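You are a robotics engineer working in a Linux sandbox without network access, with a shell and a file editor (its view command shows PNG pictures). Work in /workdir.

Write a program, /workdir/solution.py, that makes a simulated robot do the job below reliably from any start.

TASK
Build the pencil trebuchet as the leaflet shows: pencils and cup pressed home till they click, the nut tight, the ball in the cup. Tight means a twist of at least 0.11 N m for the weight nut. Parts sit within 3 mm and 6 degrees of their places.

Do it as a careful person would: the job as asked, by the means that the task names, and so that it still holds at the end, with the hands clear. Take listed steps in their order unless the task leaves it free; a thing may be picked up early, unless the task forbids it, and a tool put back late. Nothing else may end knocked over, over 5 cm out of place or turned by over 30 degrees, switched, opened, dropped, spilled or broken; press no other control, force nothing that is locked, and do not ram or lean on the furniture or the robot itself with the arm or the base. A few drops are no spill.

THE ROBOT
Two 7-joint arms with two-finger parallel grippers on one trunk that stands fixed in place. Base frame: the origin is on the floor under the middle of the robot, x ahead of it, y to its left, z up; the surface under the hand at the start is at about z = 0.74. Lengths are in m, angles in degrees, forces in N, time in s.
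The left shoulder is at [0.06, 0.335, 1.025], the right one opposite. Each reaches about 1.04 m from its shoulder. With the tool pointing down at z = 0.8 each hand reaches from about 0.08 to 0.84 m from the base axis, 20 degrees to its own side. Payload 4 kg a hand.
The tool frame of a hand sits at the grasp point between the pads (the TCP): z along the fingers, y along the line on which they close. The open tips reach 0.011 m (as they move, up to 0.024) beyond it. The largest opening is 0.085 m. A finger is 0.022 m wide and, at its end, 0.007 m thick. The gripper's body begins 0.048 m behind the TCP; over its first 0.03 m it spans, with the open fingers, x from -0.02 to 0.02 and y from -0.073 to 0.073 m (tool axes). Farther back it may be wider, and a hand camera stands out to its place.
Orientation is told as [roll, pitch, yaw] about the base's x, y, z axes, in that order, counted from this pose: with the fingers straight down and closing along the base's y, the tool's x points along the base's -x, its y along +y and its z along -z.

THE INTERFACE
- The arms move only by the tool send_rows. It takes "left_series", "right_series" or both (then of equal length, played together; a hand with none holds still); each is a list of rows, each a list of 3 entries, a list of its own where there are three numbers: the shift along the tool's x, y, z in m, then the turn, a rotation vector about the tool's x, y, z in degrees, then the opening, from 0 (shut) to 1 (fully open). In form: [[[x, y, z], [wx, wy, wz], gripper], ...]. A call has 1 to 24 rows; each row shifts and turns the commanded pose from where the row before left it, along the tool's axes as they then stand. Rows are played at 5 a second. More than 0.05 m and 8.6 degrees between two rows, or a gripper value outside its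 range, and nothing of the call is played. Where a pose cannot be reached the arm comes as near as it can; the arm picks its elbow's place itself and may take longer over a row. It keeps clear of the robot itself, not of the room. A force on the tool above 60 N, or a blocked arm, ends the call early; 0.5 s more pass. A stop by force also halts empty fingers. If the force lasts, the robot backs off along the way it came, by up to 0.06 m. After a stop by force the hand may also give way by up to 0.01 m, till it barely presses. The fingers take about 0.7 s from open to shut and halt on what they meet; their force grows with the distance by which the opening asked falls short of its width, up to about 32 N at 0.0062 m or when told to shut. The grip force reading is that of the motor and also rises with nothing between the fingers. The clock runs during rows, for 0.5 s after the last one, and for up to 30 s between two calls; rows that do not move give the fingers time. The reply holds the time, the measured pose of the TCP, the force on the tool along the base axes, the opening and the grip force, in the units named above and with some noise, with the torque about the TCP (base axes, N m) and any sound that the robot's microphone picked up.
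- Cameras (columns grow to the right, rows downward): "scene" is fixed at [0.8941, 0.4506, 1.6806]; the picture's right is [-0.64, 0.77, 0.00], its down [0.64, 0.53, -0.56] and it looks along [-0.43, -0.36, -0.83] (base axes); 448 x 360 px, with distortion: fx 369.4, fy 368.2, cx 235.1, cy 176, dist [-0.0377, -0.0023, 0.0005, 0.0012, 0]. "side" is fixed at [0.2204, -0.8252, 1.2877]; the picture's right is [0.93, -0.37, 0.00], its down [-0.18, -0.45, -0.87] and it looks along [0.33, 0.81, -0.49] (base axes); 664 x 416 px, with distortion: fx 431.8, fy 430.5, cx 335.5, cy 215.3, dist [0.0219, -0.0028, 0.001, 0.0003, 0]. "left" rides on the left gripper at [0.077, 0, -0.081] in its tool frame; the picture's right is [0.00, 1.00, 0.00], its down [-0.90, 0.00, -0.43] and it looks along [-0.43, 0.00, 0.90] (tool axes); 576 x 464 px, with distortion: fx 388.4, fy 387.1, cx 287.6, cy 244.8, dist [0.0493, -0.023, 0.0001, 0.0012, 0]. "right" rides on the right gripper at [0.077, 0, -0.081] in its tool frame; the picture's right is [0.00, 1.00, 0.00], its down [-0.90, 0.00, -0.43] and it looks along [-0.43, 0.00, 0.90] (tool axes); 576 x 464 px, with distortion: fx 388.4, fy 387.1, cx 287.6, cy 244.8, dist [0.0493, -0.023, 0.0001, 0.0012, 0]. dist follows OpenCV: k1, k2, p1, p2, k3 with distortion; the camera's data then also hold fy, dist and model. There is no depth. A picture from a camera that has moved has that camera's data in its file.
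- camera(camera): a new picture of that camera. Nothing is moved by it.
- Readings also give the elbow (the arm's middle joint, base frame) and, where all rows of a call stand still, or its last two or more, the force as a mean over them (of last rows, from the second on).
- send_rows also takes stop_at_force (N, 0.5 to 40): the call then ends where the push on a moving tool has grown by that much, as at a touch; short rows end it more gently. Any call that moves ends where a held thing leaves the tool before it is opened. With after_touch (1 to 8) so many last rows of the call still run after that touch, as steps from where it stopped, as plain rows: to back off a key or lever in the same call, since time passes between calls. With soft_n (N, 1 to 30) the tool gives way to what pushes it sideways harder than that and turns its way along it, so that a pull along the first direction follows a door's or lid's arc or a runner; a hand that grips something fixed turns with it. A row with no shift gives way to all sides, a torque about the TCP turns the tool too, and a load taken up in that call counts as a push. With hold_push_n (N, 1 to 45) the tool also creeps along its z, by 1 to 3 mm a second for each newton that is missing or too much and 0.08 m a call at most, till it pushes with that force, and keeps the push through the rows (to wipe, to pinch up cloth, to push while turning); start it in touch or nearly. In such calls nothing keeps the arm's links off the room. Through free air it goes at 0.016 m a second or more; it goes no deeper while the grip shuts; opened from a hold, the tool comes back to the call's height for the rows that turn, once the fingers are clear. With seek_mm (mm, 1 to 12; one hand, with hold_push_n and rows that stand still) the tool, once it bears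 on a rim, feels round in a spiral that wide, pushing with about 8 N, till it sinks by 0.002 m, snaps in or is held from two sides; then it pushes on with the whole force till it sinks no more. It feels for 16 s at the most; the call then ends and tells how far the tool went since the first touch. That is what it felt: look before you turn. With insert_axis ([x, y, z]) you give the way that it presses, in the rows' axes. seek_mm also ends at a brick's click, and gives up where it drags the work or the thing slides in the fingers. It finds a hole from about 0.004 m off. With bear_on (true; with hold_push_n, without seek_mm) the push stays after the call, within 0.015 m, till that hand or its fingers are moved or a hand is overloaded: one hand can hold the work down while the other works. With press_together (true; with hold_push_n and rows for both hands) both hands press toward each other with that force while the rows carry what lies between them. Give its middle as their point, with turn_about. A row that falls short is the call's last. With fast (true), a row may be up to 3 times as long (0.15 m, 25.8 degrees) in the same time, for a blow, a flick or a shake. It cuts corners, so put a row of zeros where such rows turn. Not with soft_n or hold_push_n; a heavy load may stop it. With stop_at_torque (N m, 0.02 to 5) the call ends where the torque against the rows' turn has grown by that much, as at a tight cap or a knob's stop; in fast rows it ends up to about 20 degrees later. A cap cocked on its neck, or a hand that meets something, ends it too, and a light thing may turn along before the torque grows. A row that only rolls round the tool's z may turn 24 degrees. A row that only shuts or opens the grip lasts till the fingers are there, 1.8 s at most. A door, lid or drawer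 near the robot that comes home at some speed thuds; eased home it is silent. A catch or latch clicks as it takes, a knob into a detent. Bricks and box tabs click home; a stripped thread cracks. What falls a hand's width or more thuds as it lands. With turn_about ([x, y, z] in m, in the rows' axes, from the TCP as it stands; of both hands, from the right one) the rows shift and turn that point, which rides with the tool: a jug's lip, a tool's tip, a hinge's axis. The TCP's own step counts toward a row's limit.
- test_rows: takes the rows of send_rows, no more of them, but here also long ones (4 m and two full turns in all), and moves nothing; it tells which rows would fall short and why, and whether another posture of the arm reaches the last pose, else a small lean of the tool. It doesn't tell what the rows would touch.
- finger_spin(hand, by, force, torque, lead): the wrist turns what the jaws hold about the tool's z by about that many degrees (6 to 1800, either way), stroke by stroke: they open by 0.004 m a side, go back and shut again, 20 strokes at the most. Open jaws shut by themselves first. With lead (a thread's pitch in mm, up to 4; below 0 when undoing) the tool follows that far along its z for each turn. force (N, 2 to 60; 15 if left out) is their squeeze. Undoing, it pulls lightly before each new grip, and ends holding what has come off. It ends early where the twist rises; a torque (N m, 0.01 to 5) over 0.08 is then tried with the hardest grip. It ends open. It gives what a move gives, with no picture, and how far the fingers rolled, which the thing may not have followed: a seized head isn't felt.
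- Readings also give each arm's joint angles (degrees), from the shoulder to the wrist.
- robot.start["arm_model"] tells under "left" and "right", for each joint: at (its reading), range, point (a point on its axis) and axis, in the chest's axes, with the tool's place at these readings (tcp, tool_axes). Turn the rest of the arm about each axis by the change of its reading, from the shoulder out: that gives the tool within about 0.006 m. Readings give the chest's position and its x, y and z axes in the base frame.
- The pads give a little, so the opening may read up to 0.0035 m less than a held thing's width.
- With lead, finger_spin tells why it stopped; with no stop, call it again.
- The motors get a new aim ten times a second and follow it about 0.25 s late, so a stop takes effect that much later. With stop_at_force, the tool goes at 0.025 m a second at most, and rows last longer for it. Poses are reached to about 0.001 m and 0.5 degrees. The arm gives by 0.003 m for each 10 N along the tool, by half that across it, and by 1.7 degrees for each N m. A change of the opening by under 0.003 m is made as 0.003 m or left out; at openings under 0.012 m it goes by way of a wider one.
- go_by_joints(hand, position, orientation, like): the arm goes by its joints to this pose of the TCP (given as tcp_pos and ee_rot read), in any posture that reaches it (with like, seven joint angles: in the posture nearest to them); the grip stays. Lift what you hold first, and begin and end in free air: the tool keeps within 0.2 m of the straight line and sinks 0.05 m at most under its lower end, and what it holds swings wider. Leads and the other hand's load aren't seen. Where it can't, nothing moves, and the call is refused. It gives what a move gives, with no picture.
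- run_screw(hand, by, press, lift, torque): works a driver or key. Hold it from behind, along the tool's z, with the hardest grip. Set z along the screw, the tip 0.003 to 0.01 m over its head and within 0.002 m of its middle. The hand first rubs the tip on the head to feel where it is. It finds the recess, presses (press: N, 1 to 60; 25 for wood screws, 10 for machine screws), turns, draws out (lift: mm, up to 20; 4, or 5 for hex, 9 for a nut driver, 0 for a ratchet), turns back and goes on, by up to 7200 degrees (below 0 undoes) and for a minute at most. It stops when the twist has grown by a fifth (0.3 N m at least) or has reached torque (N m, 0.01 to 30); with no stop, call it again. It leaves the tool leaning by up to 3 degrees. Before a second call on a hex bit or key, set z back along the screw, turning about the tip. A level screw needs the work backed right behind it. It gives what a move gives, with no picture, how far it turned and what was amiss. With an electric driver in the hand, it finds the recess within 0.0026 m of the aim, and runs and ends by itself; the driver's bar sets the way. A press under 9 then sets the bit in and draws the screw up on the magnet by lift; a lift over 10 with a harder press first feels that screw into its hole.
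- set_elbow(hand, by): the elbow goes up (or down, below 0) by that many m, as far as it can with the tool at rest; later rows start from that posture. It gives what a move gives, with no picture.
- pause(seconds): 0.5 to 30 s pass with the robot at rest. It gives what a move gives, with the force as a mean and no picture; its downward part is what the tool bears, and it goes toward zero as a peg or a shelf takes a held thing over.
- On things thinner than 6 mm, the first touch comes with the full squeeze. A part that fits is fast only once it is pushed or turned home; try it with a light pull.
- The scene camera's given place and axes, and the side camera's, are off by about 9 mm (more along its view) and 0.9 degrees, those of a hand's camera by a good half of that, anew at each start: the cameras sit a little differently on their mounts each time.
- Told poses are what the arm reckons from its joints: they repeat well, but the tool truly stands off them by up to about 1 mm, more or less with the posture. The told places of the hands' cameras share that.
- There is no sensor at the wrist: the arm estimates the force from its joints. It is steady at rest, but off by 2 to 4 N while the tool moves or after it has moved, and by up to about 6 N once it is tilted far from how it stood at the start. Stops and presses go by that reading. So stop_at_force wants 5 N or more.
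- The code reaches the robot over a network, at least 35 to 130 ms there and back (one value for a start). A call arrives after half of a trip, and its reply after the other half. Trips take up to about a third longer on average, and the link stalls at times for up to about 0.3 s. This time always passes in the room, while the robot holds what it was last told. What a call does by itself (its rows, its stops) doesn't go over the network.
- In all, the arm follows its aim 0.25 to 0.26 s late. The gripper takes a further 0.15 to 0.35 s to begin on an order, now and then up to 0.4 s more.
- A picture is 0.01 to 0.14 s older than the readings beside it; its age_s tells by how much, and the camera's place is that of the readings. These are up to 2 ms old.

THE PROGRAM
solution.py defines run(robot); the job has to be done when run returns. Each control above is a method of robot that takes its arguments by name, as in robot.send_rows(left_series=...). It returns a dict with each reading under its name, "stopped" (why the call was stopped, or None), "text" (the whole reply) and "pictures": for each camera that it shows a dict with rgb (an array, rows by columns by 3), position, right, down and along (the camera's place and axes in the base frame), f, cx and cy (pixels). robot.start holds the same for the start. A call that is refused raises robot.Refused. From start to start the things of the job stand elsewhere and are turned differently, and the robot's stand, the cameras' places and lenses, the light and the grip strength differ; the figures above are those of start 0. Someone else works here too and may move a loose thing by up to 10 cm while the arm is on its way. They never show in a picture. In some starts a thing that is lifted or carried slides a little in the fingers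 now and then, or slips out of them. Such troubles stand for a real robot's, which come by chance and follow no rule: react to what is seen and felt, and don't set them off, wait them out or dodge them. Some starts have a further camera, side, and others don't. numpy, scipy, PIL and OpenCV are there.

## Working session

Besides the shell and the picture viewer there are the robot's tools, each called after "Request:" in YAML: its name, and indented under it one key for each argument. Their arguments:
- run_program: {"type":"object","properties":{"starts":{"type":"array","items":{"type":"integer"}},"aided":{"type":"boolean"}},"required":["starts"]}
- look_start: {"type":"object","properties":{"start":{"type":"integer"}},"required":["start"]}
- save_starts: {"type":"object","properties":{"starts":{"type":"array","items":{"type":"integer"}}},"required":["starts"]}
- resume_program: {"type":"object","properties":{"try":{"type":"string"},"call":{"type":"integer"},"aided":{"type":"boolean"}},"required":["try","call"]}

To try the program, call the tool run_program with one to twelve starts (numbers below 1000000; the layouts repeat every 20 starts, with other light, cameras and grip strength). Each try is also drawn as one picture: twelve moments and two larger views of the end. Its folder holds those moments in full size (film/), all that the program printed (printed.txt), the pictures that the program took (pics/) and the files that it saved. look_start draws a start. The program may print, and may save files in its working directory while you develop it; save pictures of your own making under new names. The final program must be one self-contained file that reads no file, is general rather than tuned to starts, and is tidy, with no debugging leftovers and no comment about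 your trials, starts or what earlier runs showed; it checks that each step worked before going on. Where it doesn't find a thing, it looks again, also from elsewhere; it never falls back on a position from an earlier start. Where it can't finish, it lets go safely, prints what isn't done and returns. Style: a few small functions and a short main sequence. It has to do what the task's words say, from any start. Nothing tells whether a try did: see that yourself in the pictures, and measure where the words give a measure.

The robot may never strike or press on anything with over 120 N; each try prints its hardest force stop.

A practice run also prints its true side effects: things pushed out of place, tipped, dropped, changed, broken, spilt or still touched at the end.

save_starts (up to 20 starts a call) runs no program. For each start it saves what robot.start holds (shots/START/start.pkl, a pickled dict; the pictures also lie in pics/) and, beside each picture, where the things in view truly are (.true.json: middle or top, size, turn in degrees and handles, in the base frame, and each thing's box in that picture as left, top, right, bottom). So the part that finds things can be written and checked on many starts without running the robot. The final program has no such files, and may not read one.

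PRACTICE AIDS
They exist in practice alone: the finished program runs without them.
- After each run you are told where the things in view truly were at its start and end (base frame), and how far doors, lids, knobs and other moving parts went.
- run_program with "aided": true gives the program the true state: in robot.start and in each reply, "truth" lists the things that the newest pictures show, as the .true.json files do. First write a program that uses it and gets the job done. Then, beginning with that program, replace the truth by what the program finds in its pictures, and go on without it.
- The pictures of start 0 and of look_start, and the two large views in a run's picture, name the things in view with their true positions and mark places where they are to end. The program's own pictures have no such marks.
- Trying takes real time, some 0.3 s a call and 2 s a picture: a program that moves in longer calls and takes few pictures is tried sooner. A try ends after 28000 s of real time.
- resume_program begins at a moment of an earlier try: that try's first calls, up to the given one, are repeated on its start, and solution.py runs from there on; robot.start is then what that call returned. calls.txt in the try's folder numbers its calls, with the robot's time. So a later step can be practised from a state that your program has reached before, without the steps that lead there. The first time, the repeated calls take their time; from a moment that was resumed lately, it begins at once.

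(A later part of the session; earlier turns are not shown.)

```bash
cd /workdir; cat src/e_hand.py src/f_cell.py
```

```text
# ---------------------------------------------------------------- moving

DOWN = np.diag([-1.0, 1.0, -1.0, 1.0])
ROOM = 4.0
GIRTH = np.array([0, 0, 60, 85, 60, 60, 60])
BULK = Shape([box(-55, 105, -75, 75, -330, -48)])


def fill(x, y0, y1, z0, z1, step):
    """Points through a box and through its mirror image in y."""
    axes = [np.linspace(a, b, int(np.ceil((b - a) / step)) + 1) for a, b in (x, (y0, y1), (z0, z1))]
    points = np.stack(np.meshgrid(*axes), -1).reshape(-1, 3)
    return np.vstack([points, points * [1, -1, 1]])


@lru_cache(None)
def envelope(width, room):
    """Points of the fingers, as they close on a width from some room on each side, and points of the hand behind them."""
    w, t = width / 2, tip(width)
    tips = [fill((-11, 11), w, w + room + 7.5, t, t, 3), fill((-11, 11), w, w + room + 13, t - 36, t - 6, 6)]
    body = [fill((-15, 15), w + 10, w + room + 26, t - 40, t - 40, 10), fill((-20, 20), 5, 62 + w / 4, -72, -48, 12),
            fill((-52, 38), 6, 18, -122, -82, 14), fill((-28, 28), 30, 30, -150, -98, 14), fill((68, 103), 5, 15, -118, -84, 12),
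            fill((46, 60), 5, 15, -120, -104, 16), fill((38, 80), 7, 48, -175, -140, 15), fill((-45, 45), 15, 45, -350, -170, 30)]
    return np.vstack(tips), np.vstack(body)


def between(A, B, step, other_way=False):
    """Poses from A to B in steps that a row allows; the tool swings the short way and rolls either way."""
    swing = A[:3, :3].T @ unit(np.cross(A[:3, 2], B[:3, 2])) * angle(A[:3, 2], B[:3, 2])
    roll = rotvec(inv(A @ turn(swing)) @ B)[2]
    roll -= np.copysign(360, roll) * other_way
    count = int(max(apart(A, B) / step, np.hypot(np.linalg.norm(swing), roll) / 8) + 0.999) or 1
    k = np.arange(1, count + 1) / count
    return shift(np.outer(k, B[:3, 3] - A[:3, 3])) @ A @ turn(swing, k) @ turn(Z, roll * k)


class Hand:
    def __init__(self, robot, name):
        self.robot, self.name, self.side = robot, name, 1 if name == 'left' else -1
        self.model = {key: np.array(value) for key, value in robot.start['arm_model'][name].items()}
        self.model['point'] = 1000 * (self.model['point'] + robot.start['chest position'])
        self.mount, self.balance, self.wall = MOUNT, np.ones(3), 550.0
        self.opening, self.part, self.held, self.shunned = 85.0, None, None, []
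        self.ready = self.busy = self.clicked = False
        self.read(robot.start)
        self.first = self.aim = self.pose

    def read(self, reply):
        roll, pitch, yaw = reply[self.name + '_ee_rot']
        self.pose = shift(np.multiply(reply[self.name + '_tcp_pos'], 1000)) @ turn(Z, yaw) @ turn(Y, pitch) @ turn(X, roll) @ DOWN
        self.width, self.force = 1000 * reply[self.name + '_grip_width'], np.array(reply[self.name + '_ft_force'])
        self.joints = np.array(reply[self.name + '_joint angles'])
        self.grip = reply[self.name + '_grasp_force'] * (self.width > 3)
        self.clicked |= 'snap' in reply['text'] or 'click' in reply['text']
        if self.part:
            self.part.pose = self.pose @ self.held
        return reply

    def posture(self, T):
        """With the elbow at its top: the wrist's distance from the shoulder, its bend, its roll and the forearm's twist."""
        z = T[..., :3, 2]
        span = T[..., :3, 3] - 310 * z - self.model['point'][1]
        length, u = np.linalg.norm(span, axis=-1, keepdims=True), unit(span)
        a = np.minimum((421 ** 2 - 314 ** 2 + length ** 2) / (2 * length), 421)
        forearm = unit(span - a * u - np.sqrt(421 ** 2 - a * a) * unit(Z - u[..., 2:] * u))
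        roll = np.arctan2(np.sum(forearm * T[..., :3, 1], -1), np.sum(forearm * T[..., :3, 0], -1))
        across = unit(np.cross(Z, u))
        twist = np.arctan2(np.sum(z * across, -1), np.sum(z * np.cross(across, forearm), -1))
        return length[..., 0], angle(forearm, z), np.degrees(roll), np.degrees(twist)

    def strain(self, T):
        """0 for a pose that is easy to hold, 1 at the edge of what the arm may do."""
        length, bend, roll, twist = self.posture(T)
        wrist = T[..., :3, 3] - 310 * T[..., :3, 2]
        shunned = sum((apart(T, pose) < 90) & (np.sum(T[..., :3, :3] * pose[:3, :3], (-1, -2)) > 2.85) for pose in self.shunned)
        return np.max([(length - 660) / 60, (350 - length) / 80, (bend - 90) / 20, (28 - bend) / 20, (abs(roll) - 120) / 30,
                       (abs(twist) - 95) / 35, (wrist[..., 1] - self.wall + 130) / 50, (T[..., 1, 3] - self.wall + 150) / 45,
                       (-self.side * T[..., 1, 3] - 100) / 130, (240 - wrist[..., 0]) / 110, 0 * length], 0) + 0.9 * shunned

    def linkage(self, joints):
        M, points, axes = SAME, [], []
        for point, axis, by in zip(self.model['point'], self.model['axis'], joints - self.model['at']):
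            points.append(apply(M, point))
            axes.append(M[:3, :3] @ axis)
            step = nudge(np.r_[0, 0, 0, axis * by])
            step[:3, 3] = point - step[:3, :3] @ point
            M = M @ step
        return M @ self.first, np.array(points), np.array(axes)

    def can_follow(self, poses):
        """Plays the poses on the arm's model, with the least joint motion, and watches the joints' ends and the wall."""
        joints, (low, high) = self.joints, self.model['range'].T
        spare = np.minimum(np.minimum(joints - low, high - joints) - 1, 3)
        wall = np.maximum(self.wall - GIRTH, self.linkage(joints)[1][:, 1] + 2)
        for goal in poses:
            for _ in range(2):
                T, points, axes = self.linkage(joints)
                J = np.vstack([np.cross(axes, T[:3, 3] - points).T / 1000, axes.T])
                error = np.r_[(goal[:3, 3] - T[:3, 3]) / 1000, cv2.Rodrigues(goal[:3, :3] @ T[:3, :3].T)[0].ravel()]
                joints = joints + np.degrees(J.T @ np.linalg.solve(J @ J.T + 1e-5 * np.eye(6), error))
            if (np.minimum(joints - low, high - joints) < spare).any() or apart(T, goal) > 8 or (points[:, 1] > wall).any():
                return False
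        return True

    def rows(self, poses):
        steps = inv(np.array([self.aim, *poses[:-1]])) @ np.array(poses)
        return {self.name + '_series': [[(T[:3, 3] / 1000).tolist(), rotvec(T).tolist(), min(self.opening / 85, 1.0)] for T in steps]}

    def in_reach(self, path):
        with suppress(self.robot.Refused):
            return 'short' not in self.robot.test_rows(**self.rows(path[::-(len(path) // 24 + 1)][::-1]))['text']

    def send(self, poses, **how):
        """Plays poses as rows. Returns whether a touch that was asked for ended them."""
        way, trail = unit((poses[-1] - self.aim)[:3, 3]), np.array([self.aim, *poses])
        for batch in (poses[first:first + 24] for first in range(0, len(poses), 24)):
            reply = self.read(self.robot.send_rows(**self.rows(batch), **how))
            self.aim, stopped = batch[-1], reply['stopped'] or ''
            if 'as was asked' in stopped:
                self.aim = shift(way * ((self.pose - self.aim)[:3, 3] @ way)) @ self.aim
                return True
            self.aim = self.pose if stopped else self.aim
            if 'left the tool' in stopped or self.part and self.grip < 0.5:
                raise Trouble('a part slipped in the fingers')
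            if stopped or 'leant' in reply['text']:
                self.retreat(trail)
                raise Bump(f'the {self.name} arm was held up')
            if 'out of reach' in reply['text']:
                raise Trouble(f'the {self.name} arm fell short')
        return False

    def retreat(self, trail):
        """Goes back a few steps along the poses on which the hand came, and keeps away from where they led."""
        self.shunned, self.ready = self.shunned + [trail[-1]], False
        back = trail[:max(np.argmin(apart(trail, self.pose) + angle(trail[:, :3, 2], self.pose[:3, 2])), 1)][::-1][:4]
        self.read(self.robot.send_rows(**self.rows([*between(self.aim, back[0], 20), *back[1:]])))
        self.aim = self.pose

    def move(self, T, step=30, **how):
        return self.send(between(self.aim, T, step), **how)

    def settle(self, T, point=0 * Z, way=Z):
        """Brings a point of the tool frame to where it is at pose T. The arm ignores small corrections and its joints
        stick, so each try backs off a little and comes in the same way again."""
        aim, aside = T, 2.6 * unit(np.cross(way, [1, 0.4 * self.side, 0]))
        aside = aside + np.cross(way, aside)
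        for _ in range(4):
            self.send([*between(self.aim, shift(6 * way + aside) @ aim, 10), *shift(np.outer([6, 3, 0], way)) @ aim])
            off = apply(T, point) - apply(self.pose, point)
            if np.linalg.norm(np.cross(off, way)) < 0.25:
                break
            aim = shift(off) @ aim

    def set_opening(self, opening):
        self.opening = opening
        self.send([self.aim])

    def squeeze(self, opening):
        """Closes the fingers till they are at rest. On a soft part they may lose their touch and find it again."""
        for _ in range(5):
            before = self.width
            with suppress(Trouble):
                self.set_opening(opening)
                if abs(self.width - before) < 0.4:
                    return

    def look(self):
        self.read(self.robot.pause(seconds=0.5))
        return View(self.robot.camera(camera=self.name)['pictures'][self.name], self)

    def gap(self, poses, heights):
        """How far the hand and its load stay over everything, with a wide berth. Empty fingers may be at any opening."""
        if self.part:
            points = [*envelope(round(self.width), 0), apply(self.held, self.part.shape.points[::3])]
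        else:
            points = [*envelope(85, 0), envelope(42, 0)[0], envelope(0, 0)[0]]
        return heights.gap(apply(poses, np.vstack(points)), 12)

    def route(self, T, bend, other_way, heights):
        """A path to a pose, bent aside, that rises once, as far as needed, and comes down once."""
        level = np.r_[[self.aim], between(self.aim, T, 12, other_way)]
        level = shift(np.outer(np.sin(np.linspace(0, np.pi, len(level))), bend)) @ level
        need = np.maximum(0, 12 - self.gap(level, heights))
        need = np.maximum(need, np.maximum(np.r_[need[1:], 0], np.r_[0, need[:-1]]))
        lift = np.minimum(np.maximum.accumulate(need), np.maximum.accumulate(need[::-1])[::-1])
        lifted = shift(np.outer(lift, Z)) @ level
        path = [self.aim]
        for i, pose in enumerate(lifted):
            ends = i in (0, len(lifted) - 1)
            if ends or len(between(path[-1], lifted[i + 1], 35)) > 1 or abs(lift[i + 1] + lift[i - 1] - 2 * lift[i]) > 8:
                path += list(between(path[-1], pose, 20 if i == 0 else 35)) + [pose] * int(ends and lift[i] > 0)
        return np.array(path[1:] + list(between(path[-1], T, 15)))

    def way(self, T, heights):
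        """A path that the arm can follow over and round whatever is in the way, or None."""
        short = abs(self.posture(T)[2] - self.posture(self.aim)[2]) < 180
        for other_way in (not short, short):
            for sizes in ([0], [70, 160]):
                paths = [self.route(T, size * side, other_way, heights) for size in sizes for side in (-X, Y, -Y, X)[:1 + size]]
                for path in sorted(paths, key=lambda p: apart(p[1:], p[:-1]).sum()):
                    if path[:, 2, 3].max() < 1250 and path[:, 0, 3].min() > 150 and self.can_follow(path) and self.in_reach(path):
                        return path

    def travel(self, goals, heights):
        """Goes to the first of the goals to which there is a way, from a fresh posture if need be."""
        goals = np.reshape(goals, (-1, 4, 4))
        path = self.first_way(goals[:10], heights)
        if path is None:
            self.unwind()
            path = self.first_way(goals[:60], heights)
        if path is None:
            self.shunned += [goals[0]] * 2
            raise Trouble(f'the {self.name} arm has no way to where it should go')
        self.send(path)
        if abs(np.prod(np.sin(np.radians(self.joints[1:3])))) > 0.25:
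            self.read(self.robot.set_elbow(hand=self.name, by=0.1))

    def first_way(self, goals, heights):
        return next((path for path in (self.way(T, heights) for T in goals) if path is not None), None)

    def unwind(self):
        """Rises over everything and goes to the resting place, with the elbow on top and the joints far from their ends."""
        height = 1070 + (min(self.pose[2, 3] - apply(self.part.pose, self.part.shape.points)[:, 2].min(), 110) if self.part else 0)
        if self.aim[2, 3] < height:
            self.move(at(z=height - self.aim[2, 3]) @ self.aim)
        with suppress(self.robot.Refused):
            self.read(self.robot.go_by_joints(hand=self.name, position=[0.47, 0.4 * self.side, height / 1000], orientation=[0, 0, 180],
                                              like=[25 * self.side, 17, 25 * self.side, 85, -8 * self.side, 80, 0]))
            self.aim = self.pose

    def viewpoints(self, target, distance):
        """Tool poses from which the camera faces the target, from that distance or farther, and what each costs."""
        poses = combine(shift(target), ROUND, turn(Y, np.arange(-20, 31, 10)), turn(X, [-15, 0, 15]), DOWN @ LENS,
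                        shift(-np.outer(distance + np.array([0, 70, 160]), Z)), inv(self.mount))
        strain = self.strain(poses)
        return poses, 3 * strain + 20 * (strain > 1) + 3 * (np.arange(len(poses)) % 3)


# ---------------------------------------------------------------- the table

UNKNOWN = [Thing('unknown', SAME, Shape([box(250, 990, -700, 770, TABLE, 1003)]))]
FIXTURES = {'left tray': (at(-25, 275, -13), 90), 'right tray': (at(-25, -280, -13), 90), 'leaflet': (at(215, -15, -22), 100)}

# Where the trays have seats for the long parts.
SEATS = {'left tray': [('pencil', slot @ at(z=1.5)) for slot in RACK]
         + [('brace', at(x, 30, 13.7) @ turn(Z, 90)) for x in (-67, -12)],
         'right tray': [('prop', at(110, -70)), ('arm', at(30, 60, 17.7))]}


class Cell:
    """Both hands and what is known of the table: the fixtures, the loose parts and the parts that are built in."""

    def __init__(self, robot):
        self.hands = self.left, self.right = Hand(robot, 'left'), Hand(robot, 'right')
        self.fixtures, self.loose, self.built, self.lost, self.bumped = {}, [], [], None, False

    @property
    def middle(self):
        return np.mean([tray.middle for tray in self.things('left tray', 'right tray')], 0)

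    def things(self, *kinds):
        return [thing for thing in [*self.fixtures.values(), *self.built, *self.loose] if not kinds or thing.kind in kinds]

    def work(self, *kinds):
        return [thing for thing in [self.fixtures['base'], *self.built] if not kinds or thing.kind in kinds]

    def neighbours(self, part):
        return [thing for thing in self.things()
                if thing is not part and np.linalg.norm(thing.middle - part.middle) < thing.shape.radius + part.shape.radius + 80]

    def on_base(self, part):
        return (abs(apply(inv(self.fixtures['base'].pose) @ part.pose, part.shape.points)[:, :2]) < [125, 70]).all(1).any()

    def lose(self, part):
        self.loose, self.lost = [other for other in self.loose if other is not part], part

    def heights(self, without=None, besides=()):
        return Heights([thing for thing in self.things() or UNKNOWN if thing is not without] + list(besides), self.left.wall)

    def ground(self):
        return Heights(self.fixtures.values(), 9999)

    def other(self, hand):
        return self.right if hand is self.left else self.left

    def nearest(self, point):
        return self.left if point[1] > self.fixtures['base'].middle[1] else self.right

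    def park(self, hand):
        rest = at(470, 400 * hand.side, 1040) @ turn(Z, 180) @ DOWN
        if apart(hand.aim, rest) > 40:
            hand.travel(rest, self.heights(besides=[Thing('hand', self.other(hand).pose, BULK)]))

    def room_for(self, hand):
        """Parks the other hand unless it is at work, and returns the heights that this one has to keep over."""
        other = self.other(hand)
        if not (other.part or other.busy):
            self.park(other)
        return self.heights(besides=[Thing('hand', other.pose, BULK)] + [self.lost] * bool(self.lost))

    def look_at(self, hand, target, distance, bias=None):
        """A view of the target, from above unless a bias prefers other poses."""
        heights, (poses, cost) = self.room_for(hand), hand.viewpoints(target, distance)
        slant, roll = angle((poses @ hand.mount)[:, :3, 2], -Z), hand.posture(poses)[2]
        cost += bias(poses, slant, roll) if bias else slant / 15 + abs(roll - hand.posture(hand.aim)[2]) / 200
        hand.travel(poses[np.argsort(cost + 100 * (hand.gap(poses, heights) <= 12))], heights)
        if not hand.part and hand.opening < 85:
            hand.set_opening(85.0)
        return hand.look()


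def sweep(cell, hand, middle, distance=430):
    """Views of the hand's side of the table."""
    for x, y in [(-110, 20), (-110, 230), (-60, 400), (160, 400), (160, 230), (160, 20)]:
        yield cell.look_at(hand, np.array([middle[0] + x, middle[1] + y * hand.side, TABLE]), distance)


def views_round(cell, hand, target):
    """Views of one point that differ as much as they can."""
    views = []
    for wanted, distance in [(0, 250), (80, 170), (150, 240), (0, 170), (-80, 240), (-150, 170)]:
        def bias(poses, slant, roll):
            novelty = np.min([angle(poses[:, :3, 2], T[:3, 2]) + angle((poses @ LENS)[:, :3, 2], (T @ LENS)[:3, 2]) / 2
                              for T in [DOWN] + [view.tool for view in views]], 0)
            return (abs(roll + wanted * hand.side) - novelty) / 30 + np.maximum(slant - 35, 0) / 5

        views.append(cell.look_at(hand, target, distance, bias))
    return views


def spot_base(cell):
    for x, y in [(490, 30), (420, 100), (560, 100), (560, -60), (420, -60), (490, 220), (490, -180)]:
        base = find_base(cell.look_at(cell.left if y > 0 else cell.right, np.array([x, y, TABLE]), 430))
        if base is not None:
            return flat(base)
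    raise Trouble('the base is not to be seen')


def place_fixtures(cell, views, base):
    """Finds the trays and the leaflet round the base, and takes the trays' seats as filled. Tells whether all fit well."""
    cell.fixtures, cell.loose, good = {'base': Thing('base', base)}, [], True
    for kind, (guess, reach) in FIXTURES.items():
        pose, merit = find_fixture(views, SHAPES[kind], shift(base[:3, 3]) @ guess, reach)
        cell.fixtures[kind], good = Thing(kind, pose), good and merit > 0.4
        cell.loose += [Thing(part, pose @ seat) for part, seat in SEATS.get(kind, [])]
    return good


def views_of(cell, part):
    """Close views of a part from three sides."""
    hand, covers, views = cell.nearest(part.middle), cell.neighbours(part), []

    def bias(poses, slant, roll):
        eyes = (poses @ hand.mount)[:, :3, 3]
        novelty = np.min([50 + 0 * slant] + [angle(unit(eyes - part.middle), unit(view.pose[:3, 3] - part.middle)) for view in views], 0)
        return (abs(slant - 30) - novelty) / 10 + 8 * unseen(covers, eyes, part.middle) + abs(roll - hand.posture(hand.aim)[2]) / 300

    for _ in range(3):
        views.append(cell.look_at(hand, part.middle, 160 + part.shape.radius, bias))
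        views[-1].covers = covers
    return views


def is_new(cell, part):
    return all(np.linalg.norm(part.middle - other.middle) > 7 for other in cell.loose + cell.built)


def examine(cell, part):
    """Finds from close by how a part rests that should be about here, and lists it. Tells whether it was there."""
    views, ground = views_of(cell, part), cell.ground()
    count = len(RESTS['nut']) if part.kind == 'nut' else 8  # its knurling misleads the ranking
    pose, merit = recognise(views, part.kind, [part.pose, *resting_poses(views, part.kind, part.middle, ground, count)])
    part = Thing(part.kind, settled(views, part.shape, pose, ground))
    if merit > 0.45 and is_new(cell, part):
        cell.loose.append(part)
    return part in cell.loose


def discover(cell, views, kind, fresh):
    """What may be parts of a kind that are not listed yet, in the fresh ones among these views. The likeliest comes first."""
    ground, tried, found = cell.ground(), [(thing.middle, 12) for thing in cell.loose + cell.built], []
    for view in views:
        view.covers = cell.things('leaflet')
    for view in fresh:
        for uv in clues(view, kind):
            spot = view.on_level(uv[None], TABLE + 12)[0]
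            if not (-205 < spot[0] - cell.middle[0] < 360 and -560 < spot[1] - cell.middle[1] < 620) or ground.under(spot) > TABLE + 40:
                continue
            if unseen(cell.things(kind), spot[None], view.pose[:3, 3]).any():
                continue
            spot = view.on_level(uv[None], ground.under(spot) + 10)[0]
            near = sorted((v for v in views if v.shows(spot[None])[0]), key=lambda v: np.linalg.norm(v.pose[:3, 3] - spot))[:3]
            if near and all(np.linalg.norm(spot - point) > radius for point, radius in tried):
                pose, merit = recognise(near, kind, resting_poses(near, kind, spot, ground, 3))
                found.append((merit, Thing(kind, pose, sure=False)))
                tried.append((found[-1][1].middle, SHAPES[kind].radius + 3) if merit > 0.48 else (spot, 8))
    return sorted(found, key=lambda f: -f[0])


def search(cell, kind, near):
    """Looks for a missing part round a point, then all over the table, and last at whatever was in doubt."""
    def looks():
        for offset, distance in [(0 * X, 330), (-90 * X, 300), (90 * X, 300), (110 * Y, 300), (-110 * Y, 300)]:
            target = np.r_[(near + offset)[:2], TABLE]
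            yield cell.look_at(cell.nearest(target), target, distance)
        for offset, distance in [(0 * X, 430), (40 * X, 330)]:
            for hand in cell.hands:
                yield from sweep(cell, hand, base + offset, distance)

    def sightings():
        views, doubtful = [], []
        for view in looks():
            views.append(view)
            found = discover(cell, views[-4:], kind, [view])
            yield from (part for merit, part in found if merit > 0.38)
            doubtful += [(merit, part) for merit, part in found if 0.2 < merit <= 0.38]
        yield from (part for _, part in sorted(doubtful, key=lambda f: -f[0])[:5])

    base, vain = cell.fixtures['base'].middle, []
    for part in sightings():
        if is_new(cell, part) and all(np.linalg.norm(part.middle - spot) > 10 for spot in vain):
            if examine(cell, part):
                return
            vain.append(part.middle)
    raise Missing(f'a {kind} is not to be found')


def survey(cell):
    """Finds everything on the table and calibrates both hand cameras on the base."""
    cell.fixtures, cell.loose = {}, []
    for hand in cell.hands:
        hand.unwind()
    base = spot_base(cell)
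    views = [view for hand in cell.hands for view in sweep(cell, hand, base[:3, 3])]
    place_fixtures(cell, views, base)
    for hand in cell.hands[::-1]:
        close = views_round(cell, hand, base[:3, 3])
        base = calibrate(hand, close + [view for view in views if view.hand is hand], base)
    if not place_fixtures(cell, views, base):
        raise Trouble('a tray or the leaflet is not to be seen')
    cell.left.wall = cell.fixtures['left tray'].middle[1] + 355
    for kind in ('grip', 'block', 'nut', 'cup', 'ball', 'weight'):
        for merit, part in discover(cell, views, kind, views):
            if merit > 0.48 and len(cell.things(kind)) < COUNTS[kind] and is_new(cell, part):
                cell.loose.append(part)
```

```bash
cd /workdir; cat src/g_carry.py
```

```text
# ---------------------------------------------------------------- picking and carrying

NO = 50.0
STAND, WIDE = 55, 15  # before a grasp the hand stands this far back, with this much room on each side of the part
FRAME = Shape([box(-35, 90, -55, 55, 0, 225), box(-165, -35, -15, 15, 0, 200)])
SQUEEZE = {'grip': [2], 'cup': [3, 6.5], 'ball': [3, 6.5]}
SOME_TILT, ANY_TILT = (0, -15, 15, -30, 30), range(-135, 136, 15)


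def grasps(holds, tilts, offsets=(0,)):
    """Tool poses in a part's frame, each with the width that it holds and its cost. A leaning hand meets the part near
    the pads' lower corner, so that they reach as far down as they can. At 45 degrees either corner may be the lower."""
    found = []
    for (point, width, bites), tilt in product(holds, tilts):
        lean = (tilt + 45) % 90 - 45
        sin, cos = abs(np.sin(np.radians(lean))), np.cos(np.radians(lean))
        if lean == -45:
            spots = [(slide, depth, 3 - depth / 2) for slide in (0, -4, 4, -6.5, 6.5, -8, 8) for depth in (4, 1, -1.2)]
        else:
            spots = [(slide, (bite - (11 - abs(slide)) * sin) / cos, 1.5 * rank + abs(slide) * (not lean) / 2)
                     for slide in ([2 * np.sign(lean) + lean / 7.5] if lean else offsets) for rank, bite in enumerate(bites)]
        found += [(point @ turn(Y, tilt) @ DOWN @ at(slide, 0, depth - tip(width)), width, cost + abs(tilt) / 12 + width / 20)
                  for slide, depth, cost in spots]
    return found


def stance_cost(hand, poses, width, heights, backs=(0,)):
    """What it costs to stand at each pose with the fingers round a width, and at some distances back from it."""
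    strain, slant = hand.strain(poses), angle(poses[:, :3, 2], -Z)
    cost = 3 * strain + slant / 60 + (slant / 40) ** 2 + NO * ((strain > 1) | (slant > 62))
    for back in backs:
        tips, body = envelope(round(width), min(WIDE, (85 - round(width)) / 2) if back == STAND else ROOM)
        for points, low, margins in ((tips, 0.6, (2, 5)), (body, 4.0, (7, 14))):
            left = np.flatnonzero(cost < NO)
            placed = apply(poses[left].astype(np.float32), (points - back * Z).astype(np.float32))
            cost[left] += NO * (heights.gap(placed, margins[0]) < low) + 2 * (heights.gap(placed, margins[1]) < low) * (back == 0)
    return cost


def ways_to_take(hands, part, choices, heights):
    """The grasps in which the part can be taken, cheapest first: the cost, the hand, the grasp and its width."""
    turns, ways = SYMMETRY[part.kind], []
    for grasp, width, cost in choices:
        for hand in hands:
            taking = stance_cost(hand, combine(part.pose, turns, grasp), width, heights, (0, 20, STAND))
            if taking.min() < NO:
                ways.append((cost + taking.min(), hand, turns[taking.argmin()] @ grasp, width))
    return sorted(ways, key=lambda way: way[0])


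def plan(part, ways, goals, heights):
    """The cheapest of the ways that also brings the part to a goal: its cost, the hand, the grasp, its width and the goal."""
    best, turns = (NO, None, None, None, None), SYMMETRY[part.kind]
    for cost, hand, grasp, width in ways:
        if cost < best[0]:
            giving = stance_cost(hand, combine(goals, turns, grasp), width, heights)
            best = min(best, (cost + giving.min(), hand, grasp, width, goals[giving.argmin() // len(turns)]), key=lambda o: o[0])
    return best


def sight(cell, view, part):
    """Corrects a loose part's place as this camera sees it, and tells whether it was there."""
    view.covers = cell.neighbours(part)
    move, merit = locate(view, [part], [3, 3, 0.3, 0.1, 0.1, 3], 8)
    if merit < (0.42 if view.colour_share(part.kind, move @ part.pose) > 0.3 else 0.62):
        return False
    part.pose = part.origin = move @ part.pose
    return True


def stand_before(cell, hand, tool, width):
    hand.opening = min(width + 2 * WIDE, 85)
    hand.travel(tool @ at(z=-STAND), cell.room_for(hand))


def approach(cell, hand, part, grasp, width):
    """Brings the open hand before the part and finds the tool's pose at it. A part that is hidden from there is seen from above first."""
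    planned, points = part.pose @ grasp, apply(part.pose, part.shape.points)
    hidden = unseen(cell.neighbours(part), points, (planned @ at(z=-STAND) @ hand.mount)[:3, 3]).mean() > 0.35
    if not hidden:
        stand_before(cell, hand, planned, width)
    if not sight(cell, cell.look_at(hand, part.middle, 150 + part.shape.radius) if hidden else hand.look(), part):
        cell.lose(part)
        hand.shunned.append(planned)
        raise Trouble(f'the {part.kind} is not where it was')
    tool = part.pose @ grasp
    if apart(tool @ at(z=-100), planned @ at(z=-100)) > 6 and stance_cost(hand, tool[None], width, cell.heights(part), (0, 20))[0] >= NO:
        raise Trouble(f'the {part.kind} needs another grasp')
    if hidden:
        stand_before(cell, hand, tool, width)
    return tool


def reach_in(hand, tool):
    hand.settle(tool @ at(z=-35), way=-tool[:3, 2])
    if hand.move(shift(tool[:3, 2] * ((tool - hand.pose)[:3, 3] @ tool[:3, 2])) @ hand.aim, 4, stop_at_force=8):
        raise Trouble('the fingers met something on their way in')


def close_on(hand, kind, width):
    """Grips a part. A delicate one is squeezed no more than a firm hold needs."""
    for _ in range(3):
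        for by in SQUEEZE.get(kind, [width]):
            hand.squeeze(width - by)
            if hand.grip > 12:
                break
        if hand.grip > 1 and -5 < hand.width - width < 2:
            return
        hand.squeeze(width + 2 * ROOM)
    raise Trouble(f'the fingers missed the {kind}')


def pick(cell, hand, part, grasp, width):
    tool = approach(cell, hand, part, grasp, width)
    cell.lose(part)
    hand.opening, hand.busy, hand.ready, hand.clicked = width + 2 * ROOM, True, False, False
    hand.shunned.append(tool)
    reach_in(hand, tool)
    if part.kind == 'pencil' and part.pose[2, 2] < 0.5:  # it slips from under the tips unless they are on the ground
        hand.move(at(z=-4.8) @ hand.aim, 1.2, stop_at_force=6)
    close_on(hand, part.kind, width)
    hand.shunned.pop()
    held = inv(hand.pose) @ part.pose
    hand.part, hand.held, hand.busy, cell.lost = part, at(y=-(held @ grasp)[1, 3]) @ held, False, None


def check_hold(view, hand):
    """Corrects the held part's pose in the fingers."""
    move, merit = follow(view, hand.part, hand.pose)
    if merit < (0.3 if hand.part.kind in ('grip', 'prop') else 0.42):
        raise Trouble(f'the {hand.part.kind} sits badly in the fingers')
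    hand.part.pose = move @ hand.part.pose
    hand.held = inv(hand.pose) @ hand.part.pose


def best_turn(cell, hand, goal):
    """The goal, turned so that the hand can bring its part there most easily."""
    goals = combine(goal, SYMMETRY[hand.part.kind])
    tools = goals @ inv(hand.held)
    cost = stance_cost(hand, tools, hand.width, cell.room_for(hand))
    for nut in cell.work('nut'):  # the other hand needs room over it
        cost += 10 * (np.linalg.norm((apply(tools, BULK.points) - nut.middle)[..., :2], axis=-1).min(1) < 100)
    return goals[np.argmin(cost + abs(hand.posture(tools)[2] - hand.posture(hand.aim)[2]) / 150)]


def lower(hand, height, force=6, step=2.4):
    """Lowers the held part to a height. Tells whether a touch ended that."""
    return hand.move(at(z=height - hand.part.pose[2, 3]) @ hand.aim, step, stop_at_force=force)


def hand_over(cell, hand):
    """From here on the held part is not to be lifted. It counts as lost till it is seen again."""
    cell.lost, hand.part, hand.busy = hand.part or cell.lost, None, True


def let_go(cell, hand):
    hand_over(cell, hand)
    hand.squeeze(min(max(hand.width + 2 * ROOM + 2, hand.opening), 85))
    hand.move(hand.aim @ at(z=-45), 12)
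    hand.busy = False


def put_down(cell, hand, goal):
    part, heights = hand.part, cell.room_for(hand)
    hand.travel(at(z=40) @ goal @ inv(hand.held), heights)
    hand.settle(at(z=30) @ goal @ inv(hand.held))
    lower(hand, goal[2, 3] + 2, step=4) or lower(hand, goal[2, 3] - 2, step=1.2)
    let_go(cell, hand)
    part.pose, part.origin, part.sure = goal, goal, False
    cell.loose, cell.lost = cell.loose + [part], None


def free_places(cell, part, rests, hands):
    """Poses in which a part could be left, spot by spot, on level ground about the trays and handy for these hands."""
    heights = cell.heights(part, [Thing('frame', cell.fixtures['base'].pose, FRAME)])
    rests = np.array([at(z=-apply(T, part.shape.points)[:, 2].min()) @ T for T in rests @ shift(-part.shape.middle)])
    outline = apply(rests, part.shape.points[::len(part.shape.points) // 70 + 1]) * [1, 1, 0]
    spots = cell.middle + np.r_[grid(140, 360, 20), grid(200, 180, 20) + [60, 320, 0]]
    spots[:, 2] = heights.under(spots)
    floor = heights.under(spots[:, None, None] + outline + 6 * unit(outline)).min(-1)
    free = heights.under(spots[:, None, None] + outline, 16).max(-1) < np.minimum(floor + 1, TABLE + 11)
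    tools = shift(spots + 25 * Z) @ turn(Z, 180) @ DOWN
    cost = 4 * np.min([hand.strain(tools) for hand in hands], 0) + np.linalg.norm(spots - part.middle, axis=1) / 200
    cost += (heights.under(spots, 50) > TABLE + 23) + 2 * (heights.under(spots, 90) > TABLE + 70) + np.maximum(330 - spots[:, 0], 0) / 40
    chosen = []
    for i in np.argsort(cost):
        if free[i].any() and all(np.linalg.norm(spots[i] - spots[j]) > 35 for j in chosen):
            chosen.append(i)
    return [shift(spots[i]) @ rests[free[i]] for i in chosen[:24]]


def set_aside(cell, part, hands):
    """Moves a part to where these hands can take it well: upright if that can be done, else half way there."""
    heights, holds = cell.heights(part), HOLDS[part.kind]
    choices = grasps(holds, ANY_TILT, (0, -6, 6)) + grasps(SIDE_HOLDS.get(part.kind, []), SOME_TILT)
    ways = ways_to_take(cell.hands, part, choices, heights)
    upright = SAME[None] if len(SYMMETRY[part.kind]) > 8 else turn(Z, np.arange(0, 360, 30))
    for rests, tilts in [(upright, (0,)), (lying(X, [90], 45), (-45, 45))][part.kind == 'pencil':]:
        options = []
        for rank, goals in enumerate(free_places(cell, part, rests, hands)):
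            for goal in goals if len(options) < 8 * len(rests) else []:
                option = plan(part, ways, [goal], heights)
                onward = option[0] < NO and ways_to_take(hands, Thing(part.kind, goal), grasps(holds, tilts), heights)
                if onward:
                    options.append((option[0] + onward[0][0] + rank / 10, *option[1:]))
        if options:
            _, hand, grasp, width, goal = min(options, key=lambda option: option[0])
            pick(cell, hand, part, grasp, width)
            return put_down(cell, hand, best_turn(cell, hand, goal))
    cell.lose(part)
    raise Trouble(f'the {part.kind} cannot be reached')
```

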